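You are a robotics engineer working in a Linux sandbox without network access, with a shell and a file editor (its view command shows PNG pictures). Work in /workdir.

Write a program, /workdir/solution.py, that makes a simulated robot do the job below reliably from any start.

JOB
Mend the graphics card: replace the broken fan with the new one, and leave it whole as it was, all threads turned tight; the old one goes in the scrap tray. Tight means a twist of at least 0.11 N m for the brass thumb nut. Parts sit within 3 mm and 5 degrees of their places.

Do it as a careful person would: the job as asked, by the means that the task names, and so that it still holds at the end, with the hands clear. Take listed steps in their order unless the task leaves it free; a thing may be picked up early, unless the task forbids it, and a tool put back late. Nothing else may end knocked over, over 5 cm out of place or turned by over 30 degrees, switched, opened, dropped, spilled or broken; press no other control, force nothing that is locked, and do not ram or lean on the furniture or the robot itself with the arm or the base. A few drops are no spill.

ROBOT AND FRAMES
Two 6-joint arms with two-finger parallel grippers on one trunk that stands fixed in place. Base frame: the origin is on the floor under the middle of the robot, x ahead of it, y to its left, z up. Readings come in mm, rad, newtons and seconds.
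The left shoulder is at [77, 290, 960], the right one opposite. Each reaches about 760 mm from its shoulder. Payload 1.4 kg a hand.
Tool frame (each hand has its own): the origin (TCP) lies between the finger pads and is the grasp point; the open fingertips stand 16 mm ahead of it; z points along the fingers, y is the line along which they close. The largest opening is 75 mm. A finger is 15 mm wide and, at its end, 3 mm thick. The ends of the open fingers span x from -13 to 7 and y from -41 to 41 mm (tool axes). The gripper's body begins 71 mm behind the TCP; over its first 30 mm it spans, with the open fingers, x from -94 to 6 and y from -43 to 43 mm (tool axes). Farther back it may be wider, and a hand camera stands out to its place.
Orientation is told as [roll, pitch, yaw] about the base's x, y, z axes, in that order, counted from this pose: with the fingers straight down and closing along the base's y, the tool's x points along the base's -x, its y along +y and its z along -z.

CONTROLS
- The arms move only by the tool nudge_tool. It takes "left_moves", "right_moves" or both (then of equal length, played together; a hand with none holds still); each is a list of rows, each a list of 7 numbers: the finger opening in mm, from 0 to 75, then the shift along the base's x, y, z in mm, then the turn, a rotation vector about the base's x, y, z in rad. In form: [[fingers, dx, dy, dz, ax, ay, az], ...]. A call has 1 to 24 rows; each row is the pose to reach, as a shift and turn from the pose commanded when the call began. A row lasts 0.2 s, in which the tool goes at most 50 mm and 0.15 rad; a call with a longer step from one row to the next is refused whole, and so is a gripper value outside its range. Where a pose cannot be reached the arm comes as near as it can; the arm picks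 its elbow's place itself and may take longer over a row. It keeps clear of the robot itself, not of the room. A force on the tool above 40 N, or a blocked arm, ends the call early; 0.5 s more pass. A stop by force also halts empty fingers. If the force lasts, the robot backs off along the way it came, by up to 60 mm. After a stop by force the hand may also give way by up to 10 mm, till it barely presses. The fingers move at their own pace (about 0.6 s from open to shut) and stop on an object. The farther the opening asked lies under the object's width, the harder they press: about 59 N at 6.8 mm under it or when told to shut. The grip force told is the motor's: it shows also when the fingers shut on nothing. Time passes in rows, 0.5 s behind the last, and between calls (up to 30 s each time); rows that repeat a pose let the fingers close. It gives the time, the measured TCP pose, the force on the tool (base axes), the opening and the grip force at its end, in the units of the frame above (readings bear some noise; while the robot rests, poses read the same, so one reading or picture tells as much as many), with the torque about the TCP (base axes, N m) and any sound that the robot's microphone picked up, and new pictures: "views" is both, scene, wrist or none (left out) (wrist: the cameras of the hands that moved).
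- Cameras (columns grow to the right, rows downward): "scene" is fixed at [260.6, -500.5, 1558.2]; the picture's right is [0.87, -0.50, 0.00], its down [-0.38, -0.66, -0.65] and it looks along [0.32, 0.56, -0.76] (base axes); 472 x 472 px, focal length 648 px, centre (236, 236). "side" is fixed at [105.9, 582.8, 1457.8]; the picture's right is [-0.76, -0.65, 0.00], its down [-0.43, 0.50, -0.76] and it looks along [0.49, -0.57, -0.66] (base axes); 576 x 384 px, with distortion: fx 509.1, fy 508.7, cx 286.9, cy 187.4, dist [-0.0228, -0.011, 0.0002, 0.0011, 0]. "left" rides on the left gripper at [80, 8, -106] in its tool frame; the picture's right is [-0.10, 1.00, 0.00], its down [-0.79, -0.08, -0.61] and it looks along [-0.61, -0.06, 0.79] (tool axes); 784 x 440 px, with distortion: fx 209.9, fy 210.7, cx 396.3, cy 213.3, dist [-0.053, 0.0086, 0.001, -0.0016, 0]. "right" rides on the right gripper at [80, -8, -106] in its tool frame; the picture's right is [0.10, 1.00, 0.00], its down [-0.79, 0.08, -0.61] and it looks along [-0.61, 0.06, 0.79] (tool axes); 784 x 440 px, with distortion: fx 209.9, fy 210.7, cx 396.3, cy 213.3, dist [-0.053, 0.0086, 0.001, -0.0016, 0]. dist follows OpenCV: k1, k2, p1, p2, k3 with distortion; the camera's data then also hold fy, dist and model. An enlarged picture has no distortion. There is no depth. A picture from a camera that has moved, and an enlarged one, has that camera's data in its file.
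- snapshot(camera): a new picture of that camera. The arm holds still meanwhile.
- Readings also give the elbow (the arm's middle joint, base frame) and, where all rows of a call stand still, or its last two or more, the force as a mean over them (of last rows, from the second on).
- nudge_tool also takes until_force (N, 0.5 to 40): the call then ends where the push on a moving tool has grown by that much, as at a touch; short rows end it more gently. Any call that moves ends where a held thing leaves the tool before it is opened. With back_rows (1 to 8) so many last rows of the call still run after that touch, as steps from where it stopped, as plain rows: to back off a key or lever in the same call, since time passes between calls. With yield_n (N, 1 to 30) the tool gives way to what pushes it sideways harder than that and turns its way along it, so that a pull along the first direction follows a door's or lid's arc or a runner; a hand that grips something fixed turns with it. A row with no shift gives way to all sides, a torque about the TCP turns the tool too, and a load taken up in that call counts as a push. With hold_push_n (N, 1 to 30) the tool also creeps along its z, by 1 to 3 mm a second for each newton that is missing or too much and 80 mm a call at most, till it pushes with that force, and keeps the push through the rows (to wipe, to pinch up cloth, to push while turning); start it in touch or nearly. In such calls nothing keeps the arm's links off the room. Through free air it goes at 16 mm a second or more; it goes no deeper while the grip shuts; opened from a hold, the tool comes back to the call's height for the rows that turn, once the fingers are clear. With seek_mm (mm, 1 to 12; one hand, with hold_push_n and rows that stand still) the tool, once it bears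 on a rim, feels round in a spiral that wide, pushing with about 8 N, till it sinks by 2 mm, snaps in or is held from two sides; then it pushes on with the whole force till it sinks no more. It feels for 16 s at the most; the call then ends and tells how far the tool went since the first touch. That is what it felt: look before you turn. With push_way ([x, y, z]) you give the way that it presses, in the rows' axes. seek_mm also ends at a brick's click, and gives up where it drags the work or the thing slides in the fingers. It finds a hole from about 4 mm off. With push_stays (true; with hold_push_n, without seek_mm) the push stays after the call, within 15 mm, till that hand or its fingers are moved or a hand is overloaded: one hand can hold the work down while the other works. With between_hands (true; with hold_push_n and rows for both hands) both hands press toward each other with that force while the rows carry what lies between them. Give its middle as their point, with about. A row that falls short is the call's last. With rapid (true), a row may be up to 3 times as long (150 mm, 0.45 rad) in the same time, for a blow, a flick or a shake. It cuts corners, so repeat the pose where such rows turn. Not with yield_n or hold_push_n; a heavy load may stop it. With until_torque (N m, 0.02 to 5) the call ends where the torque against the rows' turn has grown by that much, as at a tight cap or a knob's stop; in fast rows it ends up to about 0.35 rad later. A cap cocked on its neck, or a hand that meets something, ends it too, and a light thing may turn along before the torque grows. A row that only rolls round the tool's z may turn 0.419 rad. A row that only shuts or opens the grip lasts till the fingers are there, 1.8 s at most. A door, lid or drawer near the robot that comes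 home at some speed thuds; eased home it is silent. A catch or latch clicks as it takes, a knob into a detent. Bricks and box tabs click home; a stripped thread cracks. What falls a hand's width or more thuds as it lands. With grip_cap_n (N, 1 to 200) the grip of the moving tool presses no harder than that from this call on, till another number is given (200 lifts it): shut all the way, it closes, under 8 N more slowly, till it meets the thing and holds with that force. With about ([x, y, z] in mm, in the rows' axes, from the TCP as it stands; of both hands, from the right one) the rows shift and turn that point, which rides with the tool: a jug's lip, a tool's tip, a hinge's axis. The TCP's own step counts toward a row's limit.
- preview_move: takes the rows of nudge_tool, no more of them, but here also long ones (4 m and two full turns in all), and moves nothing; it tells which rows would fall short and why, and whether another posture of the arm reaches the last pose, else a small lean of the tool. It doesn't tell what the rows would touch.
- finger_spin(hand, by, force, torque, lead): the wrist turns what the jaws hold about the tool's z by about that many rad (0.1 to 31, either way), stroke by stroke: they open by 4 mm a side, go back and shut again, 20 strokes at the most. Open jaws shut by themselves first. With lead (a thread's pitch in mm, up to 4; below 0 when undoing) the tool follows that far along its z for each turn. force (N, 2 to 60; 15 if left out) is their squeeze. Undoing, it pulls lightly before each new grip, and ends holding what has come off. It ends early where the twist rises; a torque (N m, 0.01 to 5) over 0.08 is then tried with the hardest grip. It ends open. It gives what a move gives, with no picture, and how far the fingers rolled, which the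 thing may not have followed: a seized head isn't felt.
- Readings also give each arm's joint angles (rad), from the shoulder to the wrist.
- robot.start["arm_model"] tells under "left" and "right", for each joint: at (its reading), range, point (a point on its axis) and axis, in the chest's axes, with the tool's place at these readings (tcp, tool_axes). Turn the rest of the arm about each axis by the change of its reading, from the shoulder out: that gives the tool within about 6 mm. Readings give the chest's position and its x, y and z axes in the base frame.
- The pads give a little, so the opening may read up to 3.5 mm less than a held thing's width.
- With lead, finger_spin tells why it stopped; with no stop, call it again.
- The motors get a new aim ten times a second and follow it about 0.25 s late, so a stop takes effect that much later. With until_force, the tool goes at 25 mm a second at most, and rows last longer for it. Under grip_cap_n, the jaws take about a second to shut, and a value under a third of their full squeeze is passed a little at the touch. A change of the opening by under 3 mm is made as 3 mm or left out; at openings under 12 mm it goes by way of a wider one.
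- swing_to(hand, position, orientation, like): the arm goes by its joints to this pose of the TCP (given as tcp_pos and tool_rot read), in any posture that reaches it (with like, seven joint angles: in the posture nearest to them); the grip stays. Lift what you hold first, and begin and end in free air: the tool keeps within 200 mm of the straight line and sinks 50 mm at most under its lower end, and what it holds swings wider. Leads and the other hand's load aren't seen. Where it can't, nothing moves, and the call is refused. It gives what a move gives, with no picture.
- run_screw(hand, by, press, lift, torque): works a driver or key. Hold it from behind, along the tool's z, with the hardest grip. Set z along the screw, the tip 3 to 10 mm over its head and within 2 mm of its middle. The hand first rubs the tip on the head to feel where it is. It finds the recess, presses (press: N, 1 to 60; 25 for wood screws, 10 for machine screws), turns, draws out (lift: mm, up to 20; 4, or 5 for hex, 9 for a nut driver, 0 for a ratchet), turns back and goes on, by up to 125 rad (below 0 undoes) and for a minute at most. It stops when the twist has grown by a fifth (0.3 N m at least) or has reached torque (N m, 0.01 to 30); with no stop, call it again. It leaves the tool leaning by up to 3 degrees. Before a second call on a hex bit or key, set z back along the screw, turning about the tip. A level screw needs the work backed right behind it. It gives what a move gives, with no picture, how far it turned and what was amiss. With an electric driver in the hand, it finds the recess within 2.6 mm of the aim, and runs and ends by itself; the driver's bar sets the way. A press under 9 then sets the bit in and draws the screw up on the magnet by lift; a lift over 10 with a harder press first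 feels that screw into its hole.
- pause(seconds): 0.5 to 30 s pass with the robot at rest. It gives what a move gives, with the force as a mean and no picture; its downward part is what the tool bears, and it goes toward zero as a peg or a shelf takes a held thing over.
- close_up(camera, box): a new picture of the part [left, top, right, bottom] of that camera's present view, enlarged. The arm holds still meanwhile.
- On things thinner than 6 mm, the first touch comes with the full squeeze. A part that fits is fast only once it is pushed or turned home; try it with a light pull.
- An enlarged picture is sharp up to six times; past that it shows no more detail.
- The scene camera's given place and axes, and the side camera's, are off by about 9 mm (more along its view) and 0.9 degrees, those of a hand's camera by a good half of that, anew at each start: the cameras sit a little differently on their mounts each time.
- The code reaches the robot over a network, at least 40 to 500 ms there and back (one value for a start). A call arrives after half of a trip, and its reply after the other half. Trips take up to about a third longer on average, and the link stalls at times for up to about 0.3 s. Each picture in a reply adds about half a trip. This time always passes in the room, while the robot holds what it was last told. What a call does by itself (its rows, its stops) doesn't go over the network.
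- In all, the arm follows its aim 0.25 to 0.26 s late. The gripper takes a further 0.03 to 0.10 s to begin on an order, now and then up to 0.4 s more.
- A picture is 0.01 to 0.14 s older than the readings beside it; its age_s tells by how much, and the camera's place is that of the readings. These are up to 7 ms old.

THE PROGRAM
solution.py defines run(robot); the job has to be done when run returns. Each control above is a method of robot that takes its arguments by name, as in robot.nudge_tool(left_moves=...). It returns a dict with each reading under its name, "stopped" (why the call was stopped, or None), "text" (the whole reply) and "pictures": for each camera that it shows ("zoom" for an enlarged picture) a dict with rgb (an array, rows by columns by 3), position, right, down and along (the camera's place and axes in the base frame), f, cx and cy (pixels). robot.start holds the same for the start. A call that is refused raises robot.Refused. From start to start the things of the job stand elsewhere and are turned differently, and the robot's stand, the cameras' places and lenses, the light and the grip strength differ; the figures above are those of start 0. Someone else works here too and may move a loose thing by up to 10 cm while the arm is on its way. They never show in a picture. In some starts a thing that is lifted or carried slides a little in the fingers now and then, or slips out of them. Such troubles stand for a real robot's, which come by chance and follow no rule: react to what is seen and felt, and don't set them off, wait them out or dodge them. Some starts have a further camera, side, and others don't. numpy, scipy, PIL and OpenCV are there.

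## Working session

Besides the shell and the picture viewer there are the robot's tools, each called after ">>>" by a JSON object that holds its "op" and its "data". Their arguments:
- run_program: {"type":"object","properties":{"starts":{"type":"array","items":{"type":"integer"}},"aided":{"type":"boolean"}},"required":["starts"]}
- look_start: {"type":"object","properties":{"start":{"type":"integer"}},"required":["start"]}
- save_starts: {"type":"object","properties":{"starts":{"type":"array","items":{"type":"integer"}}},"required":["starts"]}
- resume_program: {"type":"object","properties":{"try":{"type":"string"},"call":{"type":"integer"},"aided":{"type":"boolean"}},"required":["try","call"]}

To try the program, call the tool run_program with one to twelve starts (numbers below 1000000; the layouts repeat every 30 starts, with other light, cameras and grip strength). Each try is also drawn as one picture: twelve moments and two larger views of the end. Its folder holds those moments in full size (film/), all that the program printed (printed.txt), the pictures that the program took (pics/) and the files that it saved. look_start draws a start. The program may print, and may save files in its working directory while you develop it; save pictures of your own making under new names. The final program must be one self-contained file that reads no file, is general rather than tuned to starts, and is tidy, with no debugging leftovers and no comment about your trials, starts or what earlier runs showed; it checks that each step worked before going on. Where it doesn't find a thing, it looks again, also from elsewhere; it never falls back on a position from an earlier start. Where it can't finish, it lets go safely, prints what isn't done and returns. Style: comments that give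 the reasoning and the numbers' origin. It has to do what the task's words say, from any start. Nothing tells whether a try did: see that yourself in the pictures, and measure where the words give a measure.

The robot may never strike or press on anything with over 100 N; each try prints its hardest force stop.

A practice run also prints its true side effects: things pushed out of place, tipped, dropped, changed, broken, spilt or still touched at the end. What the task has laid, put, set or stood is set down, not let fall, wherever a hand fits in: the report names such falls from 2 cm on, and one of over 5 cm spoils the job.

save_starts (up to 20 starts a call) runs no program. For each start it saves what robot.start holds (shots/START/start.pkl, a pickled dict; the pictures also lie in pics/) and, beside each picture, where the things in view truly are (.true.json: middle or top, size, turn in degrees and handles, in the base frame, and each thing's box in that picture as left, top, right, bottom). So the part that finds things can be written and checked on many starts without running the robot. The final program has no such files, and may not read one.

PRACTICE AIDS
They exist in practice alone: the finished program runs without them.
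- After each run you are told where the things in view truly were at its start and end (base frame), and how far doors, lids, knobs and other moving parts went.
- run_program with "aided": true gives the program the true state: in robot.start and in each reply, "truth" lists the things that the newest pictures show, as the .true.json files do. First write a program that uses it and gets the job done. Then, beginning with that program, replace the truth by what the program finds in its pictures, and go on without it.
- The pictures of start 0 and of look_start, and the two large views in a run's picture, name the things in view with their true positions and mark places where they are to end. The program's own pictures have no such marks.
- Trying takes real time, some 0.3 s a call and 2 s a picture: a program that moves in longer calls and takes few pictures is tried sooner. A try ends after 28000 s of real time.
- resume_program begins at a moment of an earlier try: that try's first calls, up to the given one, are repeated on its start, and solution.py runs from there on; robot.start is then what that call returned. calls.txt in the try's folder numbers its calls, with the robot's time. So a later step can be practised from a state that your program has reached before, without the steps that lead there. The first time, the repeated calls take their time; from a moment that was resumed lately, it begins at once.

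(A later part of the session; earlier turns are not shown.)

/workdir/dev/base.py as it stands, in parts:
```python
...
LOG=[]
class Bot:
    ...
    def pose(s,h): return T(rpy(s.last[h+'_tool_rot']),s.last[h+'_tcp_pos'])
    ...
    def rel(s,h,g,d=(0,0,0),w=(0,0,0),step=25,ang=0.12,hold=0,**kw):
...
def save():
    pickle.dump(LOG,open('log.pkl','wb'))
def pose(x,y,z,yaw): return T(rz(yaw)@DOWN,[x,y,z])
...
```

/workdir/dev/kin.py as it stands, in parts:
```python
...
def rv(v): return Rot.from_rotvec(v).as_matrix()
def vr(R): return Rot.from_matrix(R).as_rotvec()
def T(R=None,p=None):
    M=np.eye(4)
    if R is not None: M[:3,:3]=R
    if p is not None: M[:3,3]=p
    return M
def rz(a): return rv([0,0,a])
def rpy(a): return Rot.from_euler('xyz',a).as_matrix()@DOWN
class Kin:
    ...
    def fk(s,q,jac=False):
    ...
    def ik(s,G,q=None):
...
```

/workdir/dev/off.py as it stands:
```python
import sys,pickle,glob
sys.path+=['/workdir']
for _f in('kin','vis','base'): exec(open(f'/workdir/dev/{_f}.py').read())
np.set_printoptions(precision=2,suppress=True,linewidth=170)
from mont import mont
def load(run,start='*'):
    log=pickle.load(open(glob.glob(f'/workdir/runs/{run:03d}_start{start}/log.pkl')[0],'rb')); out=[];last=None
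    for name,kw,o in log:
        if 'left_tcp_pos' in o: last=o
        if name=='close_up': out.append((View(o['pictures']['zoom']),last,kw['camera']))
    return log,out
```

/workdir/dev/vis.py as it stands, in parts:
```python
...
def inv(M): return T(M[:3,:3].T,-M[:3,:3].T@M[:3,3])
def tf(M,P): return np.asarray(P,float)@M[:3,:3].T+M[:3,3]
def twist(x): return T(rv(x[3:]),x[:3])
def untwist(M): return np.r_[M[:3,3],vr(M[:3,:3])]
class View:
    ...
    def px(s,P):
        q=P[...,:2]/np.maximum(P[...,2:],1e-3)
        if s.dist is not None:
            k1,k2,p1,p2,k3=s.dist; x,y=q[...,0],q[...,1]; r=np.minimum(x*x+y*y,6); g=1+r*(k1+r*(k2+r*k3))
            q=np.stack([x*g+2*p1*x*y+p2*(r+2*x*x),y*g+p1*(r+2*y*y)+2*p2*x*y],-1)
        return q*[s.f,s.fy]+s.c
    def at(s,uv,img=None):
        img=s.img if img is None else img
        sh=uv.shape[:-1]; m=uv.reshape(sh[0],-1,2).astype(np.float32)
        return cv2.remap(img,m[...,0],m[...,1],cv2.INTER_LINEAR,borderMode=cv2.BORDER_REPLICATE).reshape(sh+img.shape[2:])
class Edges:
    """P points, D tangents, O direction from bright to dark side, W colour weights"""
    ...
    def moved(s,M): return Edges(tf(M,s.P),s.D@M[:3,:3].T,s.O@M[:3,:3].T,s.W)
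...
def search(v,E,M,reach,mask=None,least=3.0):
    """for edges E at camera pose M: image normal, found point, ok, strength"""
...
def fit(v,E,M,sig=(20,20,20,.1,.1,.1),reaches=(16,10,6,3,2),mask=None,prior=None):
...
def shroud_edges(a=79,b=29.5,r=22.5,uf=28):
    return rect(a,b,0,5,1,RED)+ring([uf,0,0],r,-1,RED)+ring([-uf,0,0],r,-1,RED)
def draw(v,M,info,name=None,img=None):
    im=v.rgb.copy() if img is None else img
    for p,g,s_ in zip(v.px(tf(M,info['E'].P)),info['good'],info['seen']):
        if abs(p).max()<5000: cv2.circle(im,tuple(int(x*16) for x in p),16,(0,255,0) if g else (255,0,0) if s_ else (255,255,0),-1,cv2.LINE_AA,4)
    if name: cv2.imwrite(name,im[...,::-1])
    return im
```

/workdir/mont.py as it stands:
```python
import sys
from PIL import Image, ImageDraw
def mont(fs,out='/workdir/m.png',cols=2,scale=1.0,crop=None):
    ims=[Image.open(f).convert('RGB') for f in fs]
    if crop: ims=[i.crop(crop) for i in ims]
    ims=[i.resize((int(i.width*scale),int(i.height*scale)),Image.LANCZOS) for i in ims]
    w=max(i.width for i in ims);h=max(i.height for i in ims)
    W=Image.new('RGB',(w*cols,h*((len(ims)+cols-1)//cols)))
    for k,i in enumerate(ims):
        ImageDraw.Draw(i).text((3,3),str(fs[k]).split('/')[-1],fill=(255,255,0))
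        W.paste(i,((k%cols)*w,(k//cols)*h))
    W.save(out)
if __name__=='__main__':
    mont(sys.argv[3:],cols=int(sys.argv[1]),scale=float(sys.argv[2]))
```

```bash
cd /workdir; cat > t2.py <<'E'
exec(open('/workdir/dev/off.py').read())
from scipy.optimize import least_squares
from scipy.sparse import lil_matrix
D=pickle.load(open('/tmp/D.pkl','rb'))
# vertices in outline order
V0=np.array([[6,28,-40],[5,7.86,-10.6],[5,3.19,15.3],[5.7,1.9,16],[5.1,0.1,16],[-5.5,0,15.5],[-18,0,1.3],[-40,0,-16]],float)
def fe(V,g,step=1.5):
    E=None
    for sg in(1,-1):
        W=V*[1,sg,1]+[0,sg*g/2,0]
        for i,(O,n,m) in {0:([0,-sg,0],14,.12),1:([0,-sg,0],14,.1),4:([0,sg,0],6,.2),5:([0,sg,0],10,.15),6:([0,sg,0],10,.15)}.items():
            a,b=W[i],W[i+1]; e=Edges(a+np.outer(np.linspace(m,1-m,n),b-a),(b-a)/np.linalg.norm(b-a),O,GREY); E=e if E is None else E+e
        E=E+Edges([W[3]]*4,[0,1,0],[0,0,-1],GREY)
    return E
Ms=[]
for s,h,X,vs in D:
    v,g=vs[1]; best=None
    for dx in(-6,-3,0,3,6):
      for dy in (-4,0,4):
        M,I=fit(v,fe(V0,g),inv(X)@T(None,[dx,dy,0]),sig=(8,8,8,.01,.01,.01),reaches=(30,20,12,8,5,3),prior=inv(X))
        if best is None or I['count']>best[1]['count']: best=M,I
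    Ms.append(best[0])
V=V0.copy()
for reach in(20,12,8,4,2,2):
    obs=[]
    for k,(s,h,X,vs) in enumerate(D):
        for v,g in vs:
            n,f,ok,seen,st=search(v,fe(V,g),Ms[k],reach); obs.append((k,v,g,n,f,ok))
    def F(x):
        Vv=x[:24].reshape(8,3); d=x[24:].reshape(-1,6); r=[]
        for k,v,g,n,f,ok in obs:
            r.append((np.sum((v.px(tf(inv(D[k][2])@twist(d[k]),fe(Vv,g).P))-f)*n,1))[ok])
        r=np.concatenate(r); r=np.sign(r)*np.sqrt(2*np.log1p((r/(reach/5))**2/2))
        return np.r_[r,(d/[4,4,4,.006,.006,.006]).ravel(),(Vv-V0).ravel()/20,(Vv[[0,7],2]-V0[[0,7],2])*10,(Vv[3,1]-1.9)*10,(Vv[4,2]-Vv[5,2])*3,(Vv[4]-Vv[3]-V0[4]+V0[3])[[0,2]],(Vv[2]-Vv[3]-V0[2]+V0[3])[[2]]]
    x0=np.r_[V.ravel(),np.concatenate([untwist(D[k][2]@Ms[k]) for k in range(len(D))])]
    r=least_squares(F,x0,max_nfev=6,x_scale='jac'); V=r.x[:24].reshape(8,3); d=r.x[24:].reshape(-1,6)
    Ms=[inv(D[k][2])@twist(d[k]) for k in range(len(D))]
print(V)
for k,(s,h,X,vs) in enumerate(D):
    o=[]
    for v,g in vs:
        M,I=fit(v,fe(V,g),Ms[k],sig=(8,8,8,.006,.006,.006),reaches=(3,2),prior=inv(X)); o.append((round(float(I['frac']),2),round(float(I['rms']),2),untwist(X@M)[:3].round(1).tolist()))
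        draw(v,M,I,f'/tmp/f{k}_{int(g)}.png')
    print(s,h,d[k]*[1,1,1,57.3,57.3,57.3],o[0],o[2])
mont(['/tmp/f0_75.png','/tmp/f1_15.png'],scale=.8)
E
time python3 t2.py
```

```text
[[  5.46  19.37 -40.  ]
 [  5.34   7.64 -11.69]
 [  5.18   3.08  14.59]
 [  5.65   1.9   15.28]
 [  5.05  -0.01  15.61]
 [ -5.62  -0.02  15.61]
 [-18.29   0.01   1.79]
 [-34.48   1.11 -16.  ]]
22 left [ 5.36 -0.03 -5.92 -0.26  0.18  0.39] (1.0, 0.14, [5.4, -0.1, -5.9]) (1.0, 0.12, [5.5, -0.0, -6.2])
22 right [-1.37 -1.3   1.61  0.09  0.09  0.09] (1.0, 0.14, [-1.4, -1.3, 1.6]) (1.0, 0.14, [-1.1, -1.3, 1.2])
14 left [ 0.16 -6.67  6.28  1.31 -0.07 -0.03] (0.92, 0.12, [0.2, -6.7, 6.2]) (0.87, 0.2, [0.0, -6.7, 6.5])
14 right [-2.99  4.25  4.34 -0.19 -0.18  0.02] (1.0, 0.15, [-2.9, 4.3, 4.3]) (0.91, 0.18, [-3.2, 4.3, 4.7])
44 left [ 6.28  0.74 -7.76  0.27  0.11  0.01] (0.85, 0.15, [6.3, 0.7, -7.8]) (1.0, 0.14, [6.1, 0.7, -7.5])
44 right [-1.16 -2.8   3.87  0.27  0.94  0.05] (1.0, 0.12, [-1.1, -2.8, 3.9]) (1.0, 0.16, [-1.3, -2.8, 4.1])
1 left [-1.51 -1.83  0.44 -0.64 -0.52  0.4 ] (1.0, 0.11, [-1.5, -1.9, 0.5]) (0.86, 0.23, [-0.9, -1.7, -0.6])
1 right [-0.95  3.33  2.61 -0.26  0.3  -0.34] (1.0, 0.1, [-1.0, 3.4, 2.7]) (0.99, 0.24, [-0.5, 3.3, 1.8])
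8 left [-0.62 -3.35 -3.23  0.51 -0.27 -0.27] (0.94, 0.13, [-0.6, -3.4, -3.2]) (0.94, 0.21, [-0.5, -3.3, -3.4])
8 right [-2.67  1.19 -0.21  0.1   0.36 -0.24] (0.98, 0.15, [-2.7, 1.2, -0.2]) (1.0, 0.19, [-2.5, 1.2, -0.5])
12 left [-4.66 -0.81  8.71  0.42  0.26  0.5 ] (0.94, 0.14, [-4.7, -0.9, 8.7]) (1.0, 0.15, [-4.4, -0.8, 8.2])
12 right [ 1.11 -2.31 -1.3  -0.39  0.21 -0.71] (1.0, 0.09, [1.1, -2.3, -1.3]) (0.99, 0.15, [1.3, -2.3, -1.6])
26 left [ 4.84 -1.04 -4.99 -0.02 -0.09 -0.61] (1.0, 0.13, [4.8, -1.1, -5.0]) (1.0, 0.18, [4.9, -1.0, -5.2])
26 right [-5.3   2.04  0.53  0.62 -0.48 -0.39] (0.93, 0.12, [-5.3, 2.1, 0.5]) (0.91, 0.19, [-5.1, 2.0, 0.2])
48 left [ 3.84 -8.32 -4.49  0.45 -0.31 -0.13] (1.0, 0.15, [3.9, -8.4, -4.5]) (0.78, 0.13, [3.7, -8.3, -4.2])
48 right [-0.06  2.18 -1.21 -0.21 -0.51 -0.71] (1.0, 0.11, [-0.0, 2.2, -1.2]) (1.0, 0.28, [-0.6, 2.3, -0.3])
real	2m9.781s
user	2m15.973s
sys	0m0.385s
```

View /workdir/m.png

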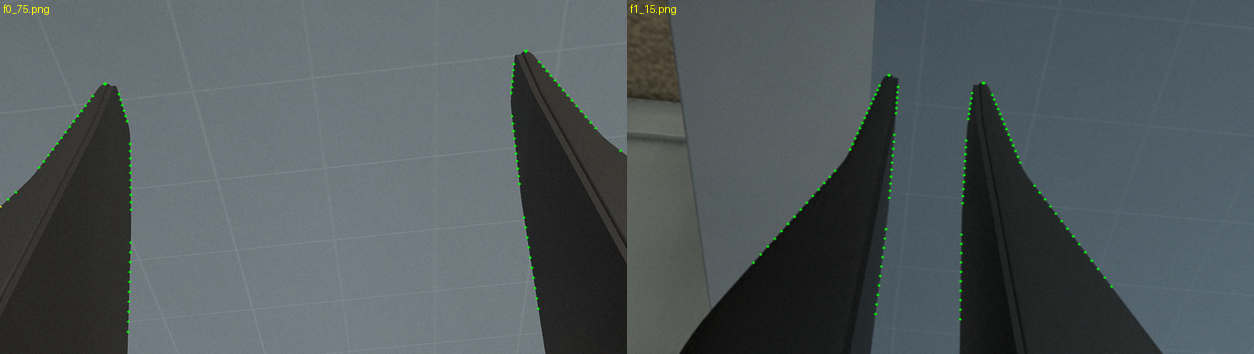

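```bash
cd /workdir; cat >> dev/vis.py <<'E'
FINGER=np.array([[5.46,19.37,-40],[5.34,7.64,-11.69],[5.18,3.08,14.59],[5.65,1.9,15.28],[5.05,0,15.61],[-5.62,0,15.61],[-18.29,0,1.79],[-34.48,1.11,-16]])+[.15,0,.4]
def finger_edges(g):
    E=None
    for sg in(1,-1):
        W=FINGER*[1,sg,1]+[0,sg*g/2,0]
        for i,(O,n,m) in {0:([0,-sg,0],14,.12),1:([0,-sg,0],14,.1),4:([0,sg,0],6,.2),5:([0,sg,0],10,.15),6:([0,sg,0],10,.15)}.items():
            a,b=W[i],W[i+1]; e=Edges(a+np.outer(np.linspace(m,1-m,n),b-a),(b-a)/np.linalg.norm(b-a),O,GREY); E=e if E is None else E+e
        E=E+Edges([W[3]]*4,[0,1,0],[0,0,-1],GREY)
    return E
def finger_mask(v,X,g):
    m=np.zeros((v.h,v.w),np.uint8)
    for sg in(1,-1):
        P=np.r_[[[6,42,-75],[6,24,-48]],FINGER,[[-90,2,-71],[-90,0,-110]]]*[1,sg,1]+[0,sg*g/2,0]
        cv2.fillPoly(m,[np.round(v.px(tf(inv(X),P))).astype(np.int32)],1)
    return cv2.dilate(m,np.ones((7,7),np.uint8)).astype(np.float32)
def coarse(v,E,M,span,turns=(0,),lifts=(0,),step=2.0,keep=4,mask=None):
    E=E[::max(1,len(E.P)//110)]
    sg=max(1.0,0.6*step*v.f/np.linalg.norm(M[:3,3]))
    B=cv2.GaussianBlur(v.img,(0,0),sg)
    G=np.dstack([cv2.Sobel(B,-1,1,0)/8,cv2.Sobel(B,-1,0,1)/8])*sg
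    if mask is not None: G*=(1-mask[...,None])
    G[[0,-1]]=0;G[:,[0,-1]]=0
    a=np.arange(-span,span+.01,step); sh=np.array([[x,y,0] for x in a for y in a]); out=[]
    for t in turns:
        for z in lifts:
            A=M@T(rz(t),[0,0,z]); C=E.moved(A); uv=v.px(C.P); d=v.px(C.P+.1*C.D)-uv; n=np.c_[-d[:,1],d[:,0]]/(np.linalg.norm(d,axis=1)[:,None]+1e-12)
            n*=np.sign(np.sum(n*(v.px(C.P+.1*C.O)-uv),1))[:,None]
            U=v.px(C.P[None]+(sh@M[:3,:3].T)[:,None])
            g=np.concatenate([v.at(U,np.ascontiguousarray(G[...,:3])),v.at(U,np.ascontiguousarray(G[...,3:]))],-1)
            g=-np.einsum('snk,nk->sn',g,np.c_[n[:,:1]*E.W,n[:,1:]*E.W])
            sc=np.tanh(g/8).mean(1); S=sc.reshape(len(a),-1).astype(np.float32)
            for k in np.flatnonzero(S>=cv2.dilate(S,np.ones((5,5)))): out.append((sc[k],sh[k],t,z))
    out.sort(key=lambda o:-o[0]); return [M@T(rz(t),s+[0,0,z]) for _,s,t,z in out[:keep]]
def find(v,E,M,span,turns=(0,),lifts=(0,),step=2.0,keep=4,sig=(20,20,20,.07,.07,.1),mask=None):
    r=step*v.f/np.linalg.norm(M[:3,3])
    R=[fit(v,E,A,sig,[max(x,2) for x in(2.5*r,1.6*r,r,r/2,2,2)],mask) for A in coarse(v,E(M) if callable(E) else E,M,span,turns,lifts,step,keep,mask)]
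    return max(R,key=lambda r:r[1]['count'])
def hand_eye(v,g,X):
    best=None
    for dx in(-9,-4.5,0,4.5,9):
        for dy in(-7,0,7):
            M,I=fit(v,finger_edges(g),inv(X)@T(None,[dx*.8,dy,dx*.6]),sig=(8,8,8,.008,.008,.008),reaches=(30,20,12,8,5,3,2),prior=inv(X))
            if best is None or I['count']>best[1]['count']: best=M,I
    return inv(best[0]),best[1]
E
cat > t3.py <<'E'
exec(open('/workdir/dev/off.py').read())
out=[];fs=[]
for s in [22,14,44,1,8,12,26,48]:
    log,V=load(6,s); v,o,h=V[0]
    rd=lambda o:T(rpy(o[h+'_tool_rot']),o[h+'_tcp_pos'])
    X0=inv(rd(o))@v.pose; X,I=hand_eye(v,o['left_finger_gap'],X0)
    sh=[t for t in log[0][2]['truth'] if t['name']=='fan shroud'][0]; W=T(rz(np.radians(sh['yaw'])),[*sh['centre'][:2],772])
    rows=[]
    for i,(v,o,h) in enumerate(V[6:]):
        M,I=find(v,shroud_edges(),inv(v.pose@inv(X0)@X)@W,32,turns=(-.07,0,.07),lifts=(-12,0,12),step=3,mask=finger_mask(v,X,75))
        tool=W@inv(M)@inv(X); R=v.pose@inv(X0)
        e=np.r_[tool[:3,3]-R[:3,3],np.degrees(vr(tool[:3,:3]@R[:3,:3].T))]
        q=np.array(o['left_joint angles'])[[0,1,3,4,5,6]]
        if s in(22,8): print(s,i,q,e,I['count'],round(I['frac'],2),round(I['rms'],2))
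        rows.append((q,R,tool,I['frac'],M))
        if I['frac']<.8: draw(v,M,I,f'/tmp/{s}_{i}.png');fs.append(f'/tmp/{s}_{i}.png')
    out.append((s,log[0][2]['arm_model']['left'],X,W,rows))
pickle.dump(out,open('/tmp/cal.pkl','wb')); print(fs)
if fs: mont(fs[:6],cols=3,scale=.6)
E
time python3 t3.py
```

```text
22 0 [ 0.45  0.3   1.88  0.94  1.57 -1.64] [ 0.75 -4.46  5.19 -1.15 -4.2  -0.72] 280 1.0 0.17
22 1 [ 0.52  0.45  1.88  0.85  1.57 -1.06] [ 0.29 -4.87  2.55 -1.35 -4.22 -1.15] 264 0.98 0.19
22 2 [ 0.41  0.42  1.64  1.08  1.57 -0.51] [-0.19 -5.85  1.29 -0.8  -4.32 -1.56] 284 0.97 0.24
22 3 [ 0.39  0.47  1.81  0.85  1.58 -0.03] [-2.14 -5.51  1.53 -0.37 -4.1  -1.55] 268 0.97 0.19
22 4 [ 0.36  0.13  1.88  0.82  1.57 -0.01] [-1.8  -4.8   6.2   0.03 -4.38 -0.72] 275 0.98 0.08
22 5 [0.43 0.48 1.82 0.85 1.56 0.51] [-0.69 -4.9   0.58 -0.38 -4.46 -0.91] 260 0.97 0.11
22 6 [0.43 0.43 1.65 1.07 1.56 1.08] [-2.28 -7.48  0.97 -0.41 -4.47 -1.5 ] 270 0.97 0.18
22 7 [0.39 0.45 1.81 0.87 1.57 1.67] [-1.58 -7.4   3.64 -0.46 -4.31 -1.56] 238 1.0 0.09
22 8 [0.49 0.38 1.98 0.72 1.79 1.23] [-2.08 -7.7   3.35 -0.77 -3.73 -0.59] 259 0.96 0.14
22 9 [0.42 0.62 1.49 1.18 1.56 0.01] [-0.1  -6.58 -1.88 -0.72 -4.87 -1.09] 286 0.98 0.13
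22 10 [ 0.44  0.33  1.88  0.88  1.43 -1.06] [-1.28 -4.35  2.78 -0.71 -5.05 -0.64] 273 0.95 0.28
22 11 [ 0.44  0.45  1.85  0.82  1.56 -0.55] [-1.09 -5.63  2.16 -0.88 -4.22 -1.43] 288 0.99 0.15
8 0 [ 0.13  0.39  1.74  1.    1.56 -1.65] [ 1.37  0.81  4.5   1.1  -2.63 -1.63] 284 0.97 0.32
8 1 [ 0.21  0.51  1.76  0.87  1.56 -1.07] [ 0.64  0.5   3.47  0.89 -2.99 -1.71] 277 0.99 0.24
8 2 [ 0.09  0.49  1.56  1.1   1.56 -0.52] [-0.21 -0.59  0.95  1.07 -2.88 -2.15] 274 0.96 0.24
8 3 [ 0.09  0.55  1.69  0.9   1.57 -0.02] [-0.76 -1.37  1.36  1.17 -2.81 -2.1 ] 268 0.97 0.3
8 4 [ 0.06  0.21  1.78  0.86  1.57 -0.01] [-1.8  -0.09  3.11  1.53 -2.66 -1.52] 285 0.98 0.28
8 5 [0.13 0.55 1.71 0.88 1.58 0.49] [-0.62  0.39  0.78  1.49 -2.76 -1.73] 259 0.93 0.3
8 6 [0.13 0.53 1.52 1.11 1.58 1.1 ] [-0.6  -2.64 -0.37  1.74 -2.43 -2.13] 282 0.97 0.34
8 7 [0.08 0.52 1.7  0.91 1.58 1.67] [-1.01 -2.64  1.67  1.67 -2.43 -2.1 ] 270 0.97 0.3
8 8 [0.18 0.44 1.87 0.77 1.77 1.23] [ 1.11 -1.24  1.74  1.83 -1.74 -1.41] 253 0.87 0.33
8 9 [0.11 0.71 1.34 1.24 1.56 0.  ] [ 13.1  -20.2   -3.57  11.37   3.39  -2.58] 179 0.67 0.28
8 10 [ 0.14  0.41  1.77  0.92  1.43 -1.07] [-0.01  0.75  2.55  1.25 -3.02 -1.68] 284 0.97 0.23
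8 11 [ 0.13  0.52  1.73  0.86  1.56 -0.54] [-0.81 -1.49  2.    1.09 -2.99 -1.91] 261 0.95 0.26
['/tmp/44_0.png', '/tmp/1_7.png', '/tmp/8_9.png', '/tmp/12_9.png', '/tmp/26_8.png', '/tmp/48_9.png']
real	0m22.131s
user	0m21.322s
sys	0m0.313s
```

View /workdir/m.png

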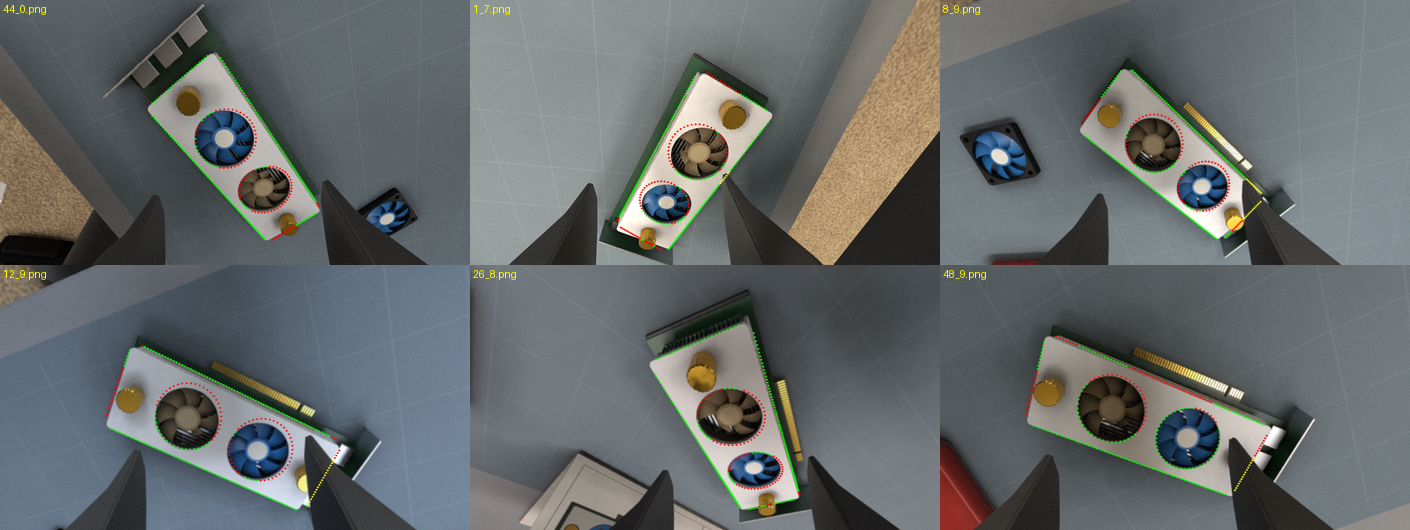

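```bash
cd /workdir; cat > t4.py <<'E'
exec(open('/workdir/dev/off.py').read())
from scipy.optimize import least_squares
out=pickle.load(open('/tmp/cal.pkl','rb'))
for s,am,X,W,rows in out:
    K=Kin(am); rows=[r for r in rows if r[3]>.9]
    def grav(q):
        M,J=K.fk(q,True); 
        # crude: masses at elbow, wrist, hand
        A=J[3:].T; t=np.zeros(6)
        Ms=np.eye(4);P=[]
        for a,p,d in zip(K.ax,K.pt,q-K.at):
            P.append(tf(Ms,p));R=rv(a*d); Ms=Ms@T(R,p-R@p)
        for m,p,n in((1.2,P[2],2),(1.0,P[3],3),(1.0,tf(M,[-44,0,-130]),6)):
            for j in range(n): t[j]+=np.cross(p-P[j],[0,0,-9.81*m])@A[j]/1000
        return t
    def model(x,q,R):
        dq=x[:6]+np.r_[0,x[15:18],0,0]*grav(q)
        return K.fk(q+dq)@inv(K.fk(q))@R@twist(x[9:15])
    def F(x):
        Wc=W@T(rz(x[8]),[x[6],x[7],0]); r=[]
        for q,R,tool,fr,M in rows:
            e=untwist(inv(model(x,q,R)@X@M)@Wc); r.append(e/[.5,.5,.5,.004,.004,.004])
        return np.r_[np.concatenate(r),x[:6]/.05,x[6:8]/.3,x[8]/.005,x[9:12]/1,x[12:15]/.006,x[15:18]/.02]
    r=least_squares(F,np.zeros(18));x=r.x;e=r.fun[:6*len(rows)].reshape(-1,6)*[.5,.5,.5,.23,.23,.23]
    print(s,'dq',np.degrees(x[:6]),'he',x[9:15]*[1,1,1,57,57,57],'comp',np.degrees(x[15:18]),'\n    rms',np.sqrt((e**2).mean(0)),grav(rows[3][0]))
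    if s==22: print(np.c_[e,[r[0] for r in rows]])
E
python3 t4.py
```

```text
22 dq [ 1.43 -5.35  5.7  -4.81  1.11 -0.38] he [ 1.33 -0.52 -0.5  -0.17 -0.14  0.05] comp [ 0.27 -0.41  2.01] 
    rms [0.52 0.88 0.41 0.28 0.18 0.35] [ 0.    8.17  4.42  0.01 -0.    0.  ]
[[-0.53 -0.01  0.1  -0.27  0.1   0.46  0.45  0.3   1.88  0.94  1.57 -1.64]
 [ 0.54  0.43 -0.28 -0.1  -0.08  0.08  0.52  0.45  1.88  0.85  1.57 -1.06]
 [ 0.08 -1.1  -0.1  -0.21 -0.03 -0.38  0.41  0.42  1.64  1.08  1.57 -0.51]
 [-0.38 -1.04  0.19 -0.15  0.15 -0.38  0.39  0.47  1.81  0.85  1.58 -0.03]
 [-0.55  1.15  1.18  0.05  0.33  0.06  0.36  0.13  1.88  0.82  1.57 -0.01]
 [-0.47  1.83  0.01  0.27 -0.02  0.3   0.43  0.48  1.82  0.85  1.56  0.51]
 [-0.41 -0.71 -0.22  0.25 -0.03 -0.3   0.43  0.43  1.65  1.07  1.56  1.08]
 [ 0.33  0.14 -0.24  0.17 -0.26 -0.4   0.39  0.45  1.81  0.87  1.57  1.67]
 [ 0.56 -0.99 -0.57 -0.32  0.04  0.47  0.49  0.38  1.98  0.72  1.79  1.23]
 [ 0.4   0.15  0.02  0.39 -0.4   0.28  0.42  0.62  1.49  1.18  1.56  0.01]
 [-0.71  0.26 -0.31  0.56 -0.08  0.49  0.44  0.33  1.88  0.88  1.43 -1.06]
 [ 0.89 -0.7   0.01 -0.17 -0.09 -0.27  0.44  0.45  1.85  0.82  1.56 -0.55]]
14 dq [ 0.21 -2.49  3.56 -2.31 -0.61 -0.82] he [ 0.93  0.67 -1.08  0.07 -0.28 -0.05] comp [ 0.13 -0.39  1.77] 
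    rms [0.84 0.61 0.31 0.27 0.14 0.36] [ 0.    7.6   4.33  0.01 -0.    0.  ]
44 dq [-0.14 -2.66  3.22 -2.47 -0.62 -0.6 ] he [ 1.32 -0.82 -0.74  0.07 -0.17  0.11] comp [ 0.13 -0.28  1.75] 
    rms [0.82 0.44 0.24 0.21 0.1  0.28] [ 0.    5.62  5.16  0.31  0.   -0.  ]
1 dq [0.2  2.01 0.14 0.53 0.15 1.44] he [ 0.69  0.8  -1.89 -0.03 -0.15 -0.04] comp [-0.22 -0.17  0.71] 
    rms [1.02 0.54 0.56 0.21 0.16 0.3 ] [ 0.    5.42  4.06  0.   -0.    0.  ]
8 dq [ 0.91 -4.55  2.08 -3.04  1.65 -0.78] he [ 1.04 -0.66 -0.49 -0.   -0.23  0.09] comp [0.28 0.15 0.91] 
    rms [0.67 0.72 0.19 0.16 0.11 0.19] [0.   8.82 4.53 0.01 0.   0.  ]
12 dq [-1.98  3.26 -2.33  2.63 -1.92  3.38] he [-0.98 -1.01 -2.68  0.16 -0.23  0.07] comp [-0.18  0.2   0.08] 
    rms [1.27 0.99 0.97 0.26 0.14 0.15] [0.  8.5 4.4 0.  0.  0. ]
26 dq [ 1.07 -3.62  2.66 -2.72  1.59 -0.71] he [-0.22 -0.35  0.03 -0.05 -0.34  0.11] comp [ 0.19 -0.03  1.24] 
    rms [0.81 0.14 0.57 0.15 0.18 0.15] [ 0.    9.42  4.63  0.03 -0.    0.  ]
48 dq [ 0.49  3.01  0.54  1.55  1.89 -0.62] he [ 0.24 -0.51 -2.02 -0.12 -0.28  0.08] comp [-0.19 -0.43  1.34] 
    rms [1.3  0.79 0.63 0.21 0.2  0.32] [0.   9.45 4.57 0.01 0.   0.  ]
```

```bash
cd /workdir; cat > dev/e3.py <<'E'
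def run(robot):
    b=Bot(robot); rng=np.random.default_rng(0); h='left'; K=b.K[h]
    try:
        C=b.pose(h)
        def to(G,**kw):
            nonlocal C
            b.rel(h,75,G[:3,3]-C[:3,3],vr(G[:3,:3]@C[:3,:3].T),**kw); C=G
            LOG[-1][1]['C']=C
        to(pose(430,250,860,-.6)); q0,_=K.ik(C); q=q0.copy(); d=np.ones(6)
        for i in range(150):
            d=np.where(rng.random(6)<.2,-d,d); d=np.where(abs(q-q0)>.05,-np.sign(q-q0),d)
            q=q+d*np.radians(rng.choice([.1,.2,.4,1.0]))*rng.uniform(.5,1.5,6)*[.6,.6,.6,1,1,1]
            to(K.fk(q),hold=i%2*2)
    finally: save()
E
cat dev/kin.py dev/vis.py dev/base.py dev/e3.py > solution.py
```

```text
(no output)
```

>>> {"op": "run_program", "data": {"starts": [14,22]}}

```text
start 14: the program ran to its end; ended at 147 s after 151 calls; force stops 0; side effects: none; picture: runs/007_start14/film.png
truly, at the start (base frame, mm): graphics card middle [384.0, 259.0, 760.0], turned -75.0 degrees; blue fan middle [381.0, 278.0, 764.0], turned -75.0 degrees; new fan middle [506.0, 125.0, 745.0], turned 113.0 degrees; fan shroud middle [389.0, 251.0, 763.0], turned -75.0 degrees; brass thumb nut middle [371.0, 316.0, 780.0], turned -75.0 degrees; brass thumb nut middle [406.0, 187.0, 780.0], turned -75.0 degrees; broken fan middle [396.0, 224.0, 764.0], turned -75.0 degrees; scrap tray top [375.0, -44.0, 744.0], turned 5.0 degrees; scrap tray middle [375.0, -44.0, 753.0], turned 5.0 degrees
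truly, at the end (base frame, mm): graphics card middle [384.0, 259.0, 760.0], turned -75.0 degrees; blue fan middle [381.0, 278.0, 764.0], turned -75.0 degrees; new fan middle [506.0, 125.0, 745.0], turned 113.0 degrees; fan shroud middle [389.0, 251.0, 763.0], turned -75.0 degrees; brass thumb nut middle [371.0, 316.0, 780.0], turned -75.0 degrees; brass thumb nut middle [406.0, 187.0, 780.0], turned -75.0 degrees; broken fan middle [396.0, 224.0, 764.0], turned -75.0 degrees; scrap tray top [375.0, -44.0, 744.0], turned 5.0 degrees; scrap tray middle [375.0, -44.0, 753.0], turned 5.0 degrees; leaflet middle [781.0, 115.0, 873.0], turned -83.0 degrees

start 22: the program ran to its end; ended at 151 s after 151 calls; force stops 0; side effects: none; picture: runs/007_start22/film.png
truly, at the start (base frame, mm): graphics card middle [375.0, 164.0, 760.0], turned -59.0 degrees; blue fan middle [367.0, 182.0, 764.0], turned -59.0 degrees; new fan middle [414.0, 9.0, 745.0], turned 32.0 degrees; fan shroud middle [382.0, 158.0, 763.0], turned -59.0 degrees; brass thumb nut middle [348.0, 215.0, 780.0], turned -59.0 degrees; brass thumb nut middle [416.0, 100.0, 780.0], turned -59.0 degrees; broken fan middle [396.0, 134.0, 764.0], turned -59.0 degrees; scrap tray top [539.0, 108.0, 744.0], turned -2.0 degrees; scrap tray middle [539.0, 108.0, 753.0], turned -2.0 degrees
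truly, at the end (base frame, mm): graphics card middle [375.0, 164.0, 760.0], turned -59.0 degrees; blue fan middle [367.0, 182.0, 764.0], turned -59.0 degrees; new fan middle [414.0, 9.0, 745.0], turned 32.0 degrees; fan shroud middle [382.0, 158.0, 763.0], turned -59.0 degrees; brass thumb nut middle [348.0, 215.0, 780.0], turned -59.0 degrees; brass thumb nut middle [416.0, 100.0, 780.0], turned -59.0 degrees; broken fan middle [396.0, 134.0, 764.0], turned -59.0 degrees; scrap tray top [539.0, 108.0, 744.0], turned -2.0 degrees; scrap tray middle [539.0, 108.0, 753.0], turned -2.0 degrees; leaflet middle [730.0, 140.0, 873.0], turned -91.0 degrees
```

```bash
cd /workdir; cat > t5.py <<'E'
exec(open('/workdir/dev/off.py').read())
import matplotlib; matplotlib.use('Agg'); import matplotlib.pyplot as plt
fig,ax=plt.subplots(2,6,figsize=(18,6))
for row,s in enumerate([14,22]):
    log,_=load(7,s); K=Kin(log[0][2]['arm_model']['left']); qc=[];qm=[]
    for n,kw,o in log:
        if 'C' in kw:
            q=np.array(o['left_joint angles'])[[0,1,3,4,5,6]]
            qc.append(K.ik(kw['C'],q)[0]); qm.append(K.ik(T(rpy(o['left_tool_rot']),o['left_tcp_pos']),q)[0])
    qc=np.degrees(qc);qm=np.degrees(qm)
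    for j in range(6): ax[row,j].plot(qc[:,j],qm[:,j]-qc[:,j],'.-',lw=.5)
plt.tight_layout();plt.savefig('m.png',dpi=85)
E
python3 t5.py
```

```text
Traceback (most recent call last):
  File "/workdir/t5.py", line 2, in <module>
    import matplotlib; matplotlib.use('Agg'); import matplotlib.pyplot as plt
    ^^^^^^^^^^^^^^^^^
ModuleNotFoundError: No module named 'matplotlib'
```

```bash
cd /workdir; cat >> dev/off.py <<'E'
def plot(panels,cols,w=260,h=220,out='/workdir/m.png'):
    rows=(len(panels)+cols-1)//cols; im=np.full((rows*h,cols*w,3),255,np.uint8)
    for k,(title,series) in enumerate(panels):
        A=np.concatenate([np.c_[x,y] for x,y in series]); lo,hi=A.min(0),A.max(0); o=np.array([k%cols*w,k//cols*h])
        for (x,y),c in zip(series,[(200,0,0),(0,0,220),(0,150,0),(0,0,0)]*3):
            P=(o+[8,h-8]+(np.c_[x,y]-lo)/(hi-lo+1e-9)*[w-16,-(h-34)]).astype(np.int32)
            cv2.polylines(im,[P],False,tuple(int(a*.4+150) for a in c),1,cv2.LINE_AA)
            for p in P: cv2.circle(im,tuple(map(int,p)),1,c,-1)
        cv2.putText(im,f'{title} x{lo[0]:.1f}..{hi[0]:.1f} y{lo[1]:.2f}..{hi[1]:.2f}',tuple(map(int,o+[3,14])),0,.4,(0,0,0),1,cv2.LINE_AA)
    cv2.imwrite(out,im)
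E
cat > t5.py <<'E'
exec(open('/workdir/dev/off.py').read())
P=[]
for row,s in enumerate([14,22]):
    log,_=load(7,s); K=Kin(log[0][2]['arm_model']['left']); qc=[];qm=[]
    for n,kw,o in log:
        if 'C' in kw:
            q=np.array(o['left_joint angles'])[[0,1,3,4,5,6]]
            qc.append(K.ik(kw['C'],q)[0]); qm.append(K.ik(T(rpy(o['left_tool_rot']),o['left_tcp_pos']),q)[0])
    qc=np.degrees(qc);qm=np.degrees(qm)
    for j in range(6): P.append((f'j{j}',[(qc[:,j],qm[:,j]-qc[:,j])]))
plot(P,6)
E
python3 t5.py
```

```text
(no output)
```

View /workdir/m.png

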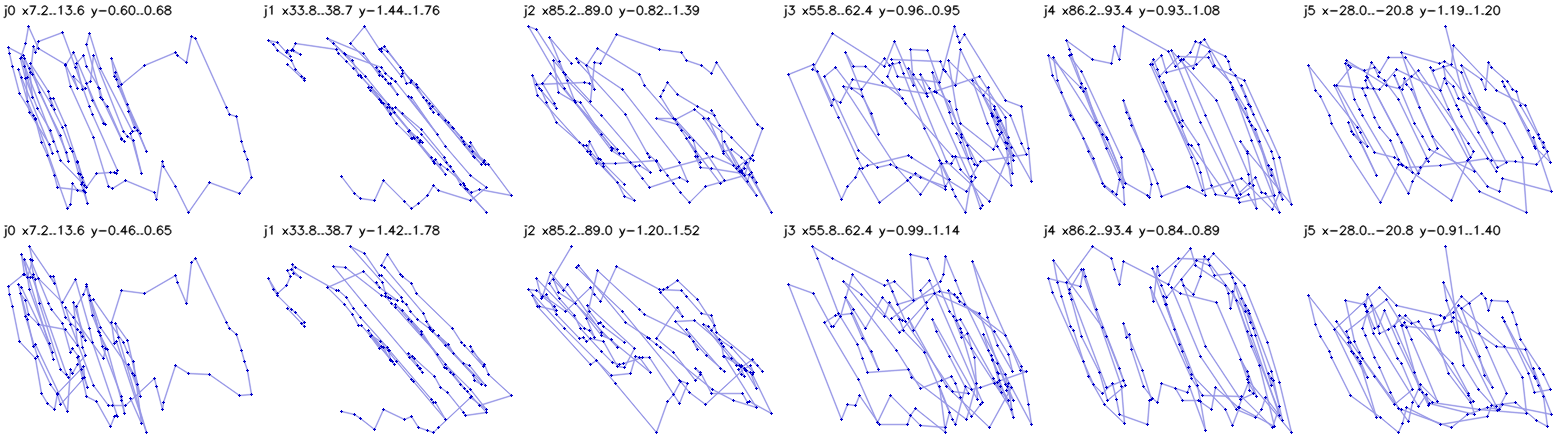

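```bash
cd /workdir; cat > t5.py <<'E'
exec(open('/workdir/dev/off.py').read())
P=[]
for row,s in enumerate([14,22]):
    log,_=load(7,s); K=Kin(log[0][2]['arm_model']['left']); qc=[];qm=[];tau=[];FF=[]
    for n,kw,o in log:
        if 'C' in kw:
            q=np.array(o['left_joint angles'])[[0,1,3,4,5,6]]
            qc.append(K.ik(kw['C'],q)[0]); qm.append(K.ik(T(rpy(o['left_tool_rot']),o['left_tcp_pos']),q)[0])
            J=K.fk(q,True)[1]; tau.append(J[:3].T@o['left_contact_force']/1000+J[3:].T@o['left_wrist_torque'])
            FF.append(np.r_[o['left_contact_force'],o['left_wrist_torque']])
    qc=np.array(qc);qm=np.array(qm);tau=np.array(tau)
    for j in range(6):
        d=qm[:,j]-qc[:,j]; a=np.polyfit(d,tau[:,j],1); print(s,j,'k',a.round(2),'res deg',np.degrees(np.std(tau[:,j]-np.polyval(a,d))/abs(a[0])).round(3),'res Nm',np.std(tau[:,j]-np.polyval(a,d)).round(3))
        P.append((f'j{j}',[(np.degrees(d),tau[:,j])]))
plot(P,6)
print(log[4][2]['text'])
E
python3 t5.py
```

```text
14 0 k [35.62 -0.03] res deg 0.286 res Nm 0.178
14 1 k [7.37 0.09] res deg 4.513 res Nm 0.58
14 2 k [91.6  -0.25] res deg 0.439 res Nm 0.702
14 3 k [ 3.91 -0.1 ] res deg 11.385 res Nm 0.777
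14 4 k [ 4.11 -0.01] res deg 1.862 res Nm 0.134
14 5 k [ 4.51 -0.  ] res deg 0.946 res Nm 0.074
22 0 k [32.21 -0.04] res deg 0.356 res Nm 0.2
22 1 k [11.28  0.11] res deg 2.916 res Nm 0.574
22 2 k [78.61 -0.18] res deg 0.589 res Nm 0.808
22 3 k [10.14 -0.06] res deg 4.516 res Nm 0.799
22 4 k [ 4.17 -0.02] res deg 1.689 res Nm 0.123
22 5 k [2.41 0.  ] res deg 1.715 res Nm 0.072
time_s: 4.8
left_tcp_pos: [431.8, 250.7, 861.9]
left_tool_rot: [0.014, -0.014, -0.583]
left_contact_force: [-3.4, 1.1, 0.8]
left_wrist_torque: [-0.06, 0.11, -0.06]
left_finger_gap: 75.0
left_grip_force: 0.1
left_joint angles: [0.182, 0.604, 0.0, 1.508, 1.012, 1.578, -0.401]
left_elbow: [227.0, 269.0, 1177.0]
right_tcp_pos: [270.5, 3.5, 959.5]
right_tool_rot: [0.005, 0.0, 0.014]
right_contact_force: [0.5, -0.1, 0.8]
right_wrist_torque: [0.0, 0.0, 0.01]
right_finger_gap: 75.0
right_grip_force: 0.0
right_joint angles: [0.873, 0.487, 0.0, 1.299, 1.353, 1.567, 0.857]
right_elbow: [152.0, -189.9, 1193.2]
left joints allow a turn about the tool's z of: [1.571, -2.443]
chest position: [0.1, -0.0, 959.9]
chest axes: [[1.0, 0.0, 0.0], [0.0, 1.0, 0.0], [0.0, 0.0, 1.0]]
```

View /workdir/m.png

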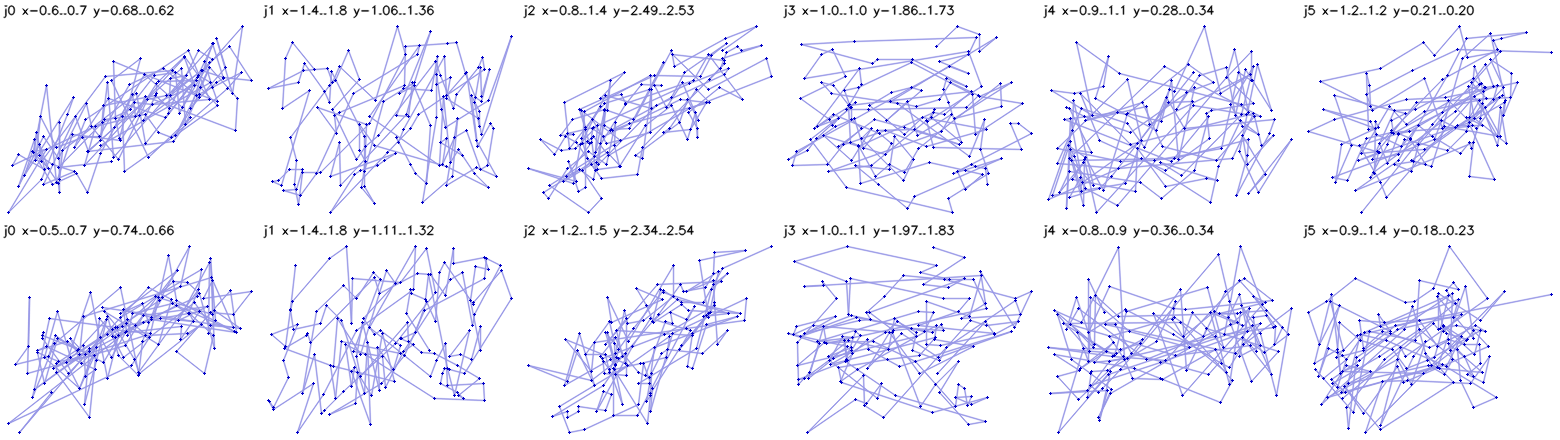

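```bash
cd /workdir; cat > t5.py <<'E'
exec(open('/workdir/dev/off.py').read())
for row,s in enumerate([14,22]):
    log,_=load(7,s); K=Kin(log[0][2]['arm_model']['left']); qc=[];qm=[];FF=[]
    for n,kw,o in log:
        if 'C' in kw:
            q=np.array(o['left_joint angles'])[[0,1,3,4,5,6]]
            qc.append(K.ik(kw['C'],q)[0]); qm.append(K.ik(T(rpy(o['left_tool_rot']),o['left_tcp_pos']),q)[0])
            FF.append(np.r_[o['left_contact_force'],o['left_wrist_torque']])
    d=np.degrees(np.array(qm)-qc);FF=np.array(FF)
    A=np.c_[d,np.ones(len(d))];B=np.linalg.lstsq(A,FF,rcond=None)[0]
    np.set_printoptions(precision=3)
    print(B.T); print('res',np.std(FF-A@B,0))
    A2=np.c_[FF,np.ones(len(d))];B2=np.linalg.lstsq(A2,d,rcond=None)[0];print('inv res',np.std(d-A2@B2,0),np.std(d,0))
    J=K.fk(np.mean(qm,0),True)[1]; J[:3]/=1000
    if row==0: print(np.linalg.inv(J.T)*np.radians([80,80,80,10,10,10]))
E
python3 t5.py
```

```text
[[ 0.185  2.098 -3.717 -0.58  -0.523  0.305  0.285]
 [-1.81  -0.343  0.664  0.132  0.145 -0.142  0.05 ]
 [-0.002 -1.237 -1.5    0.085 -0.088  0.131  0.042]
 [-0.02   0.     0.007  0.015  0.097  0.004 -0.008]
 [ 0.003 -0.005  0.01   0.087 -0.022  0.003 -0.002]
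 [ 0.007  0.005  0.001  0.001 -0.01   0.092  0.002]]
res [1.649 0.532 0.556 0.024 0.032 0.027]
inv res [0.212 0.298 0.287 0.297 0.224 0.251] [0.338 0.853 0.518 0.478 0.57  0.527]
[[-0.562  5.106 -8.504  0.425  0.005 -0.07 ]
 [-3.362 -0.856  1.425 -0.072  0.027 -0.419]
 [-0.    -1.903 -2.727  0.579  0.    -0.   ]
 [ 0.549  0.255 -0.263  0.03   0.167  0.08 ]
 [-0.092  1.309 -1.876  0.243 -0.028 -0.013]
 [-0.173  0.097 -0.162  0.009 -0.01   0.153]]
[[-1.675  2.207 -3.894 -0.886  0.235  1.097  0.426]
 [-1.354 -0.374  0.736  0.218 -0.012 -0.12   0.028]
 [-0.203 -1.329 -1.392  0.084  0.127  0.033  0.003]
 [-0.015  0.002 -0.001  0.015  0.096  0.005 -0.003]
 [-0.006 -0.008  0.006  0.076 -0.014  0.011  0.005]
 [-0.004  0.    -0.006  0.004 -0.005  0.077  0.006]]
res [1.718 0.585 0.569 0.024 0.027 0.026]
inv res [0.21  0.295 0.312 0.299 0.224 0.276] [0.273 0.818 0.545 0.546 0.504 0.509]
```

```bash
cd /workdir; cat > t5.py <<'E'
exec(open('/workdir/dev/off.py').read())
P=[]
for row,s in enumerate([14,22]):
    log,_=load(7,s); K=Kin(log[0][2]['arm_model']['left']); qc=[];qm=[];FF=[]
    for n,kw,o in log:
        if 'C' in kw:
            q=np.array(o['left_joint angles'])[[0,1,3,4,5,6]]
            qc.append(K.ik(kw['C'],q)[0]); qm.append(q)
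    qc=np.degrees(qc);qm=np.degrees(qm)
    for j in range(6):
        drive=qc[1:,j]-qm[:-1,j]; mv=np.diff(qm[:,j]); o=np.argsort(drive)
        P.append((f'j{j}',[(drive[o],mv[o])]))
        big=abs(mv)>.15; w=(drive-mv)[big]
        print(s,j,'+',w[mv[big]>0].mean().round(2),w[mv[big]>0].std().round(2),'-',w[mv[big]<0].mean().round(2),w[mv[big]<0].std().round(2))
plot(P,6)
E
python3 t5.py
```

```text
14 0 + 0.29 0.18 - -0.41 0.13
14 1 + 1.09 0.15 - -1.41 0.09
14 2 + 0.25 0.19 - -0.81 0.29
14 3 + 0.51 0.2 - -0.43 0.2
14 4 + 0.61 0.24 - -0.71 0.15
14 5 + 0.68 0.21 - -0.54 0.18
22 0 + 0.15 0.14 - -0.31 0.17
22 1 + 1.04 0.15 - -1.33 0.23
22 2 + 0.39 0.34 - -0.64 0.27
22 3 + 0.58 0.28 - -0.51 0.25
22 4 + 0.54 0.17 - -0.59 0.14
22 5 + 0.59 0.17 - -0.47 0.24
```

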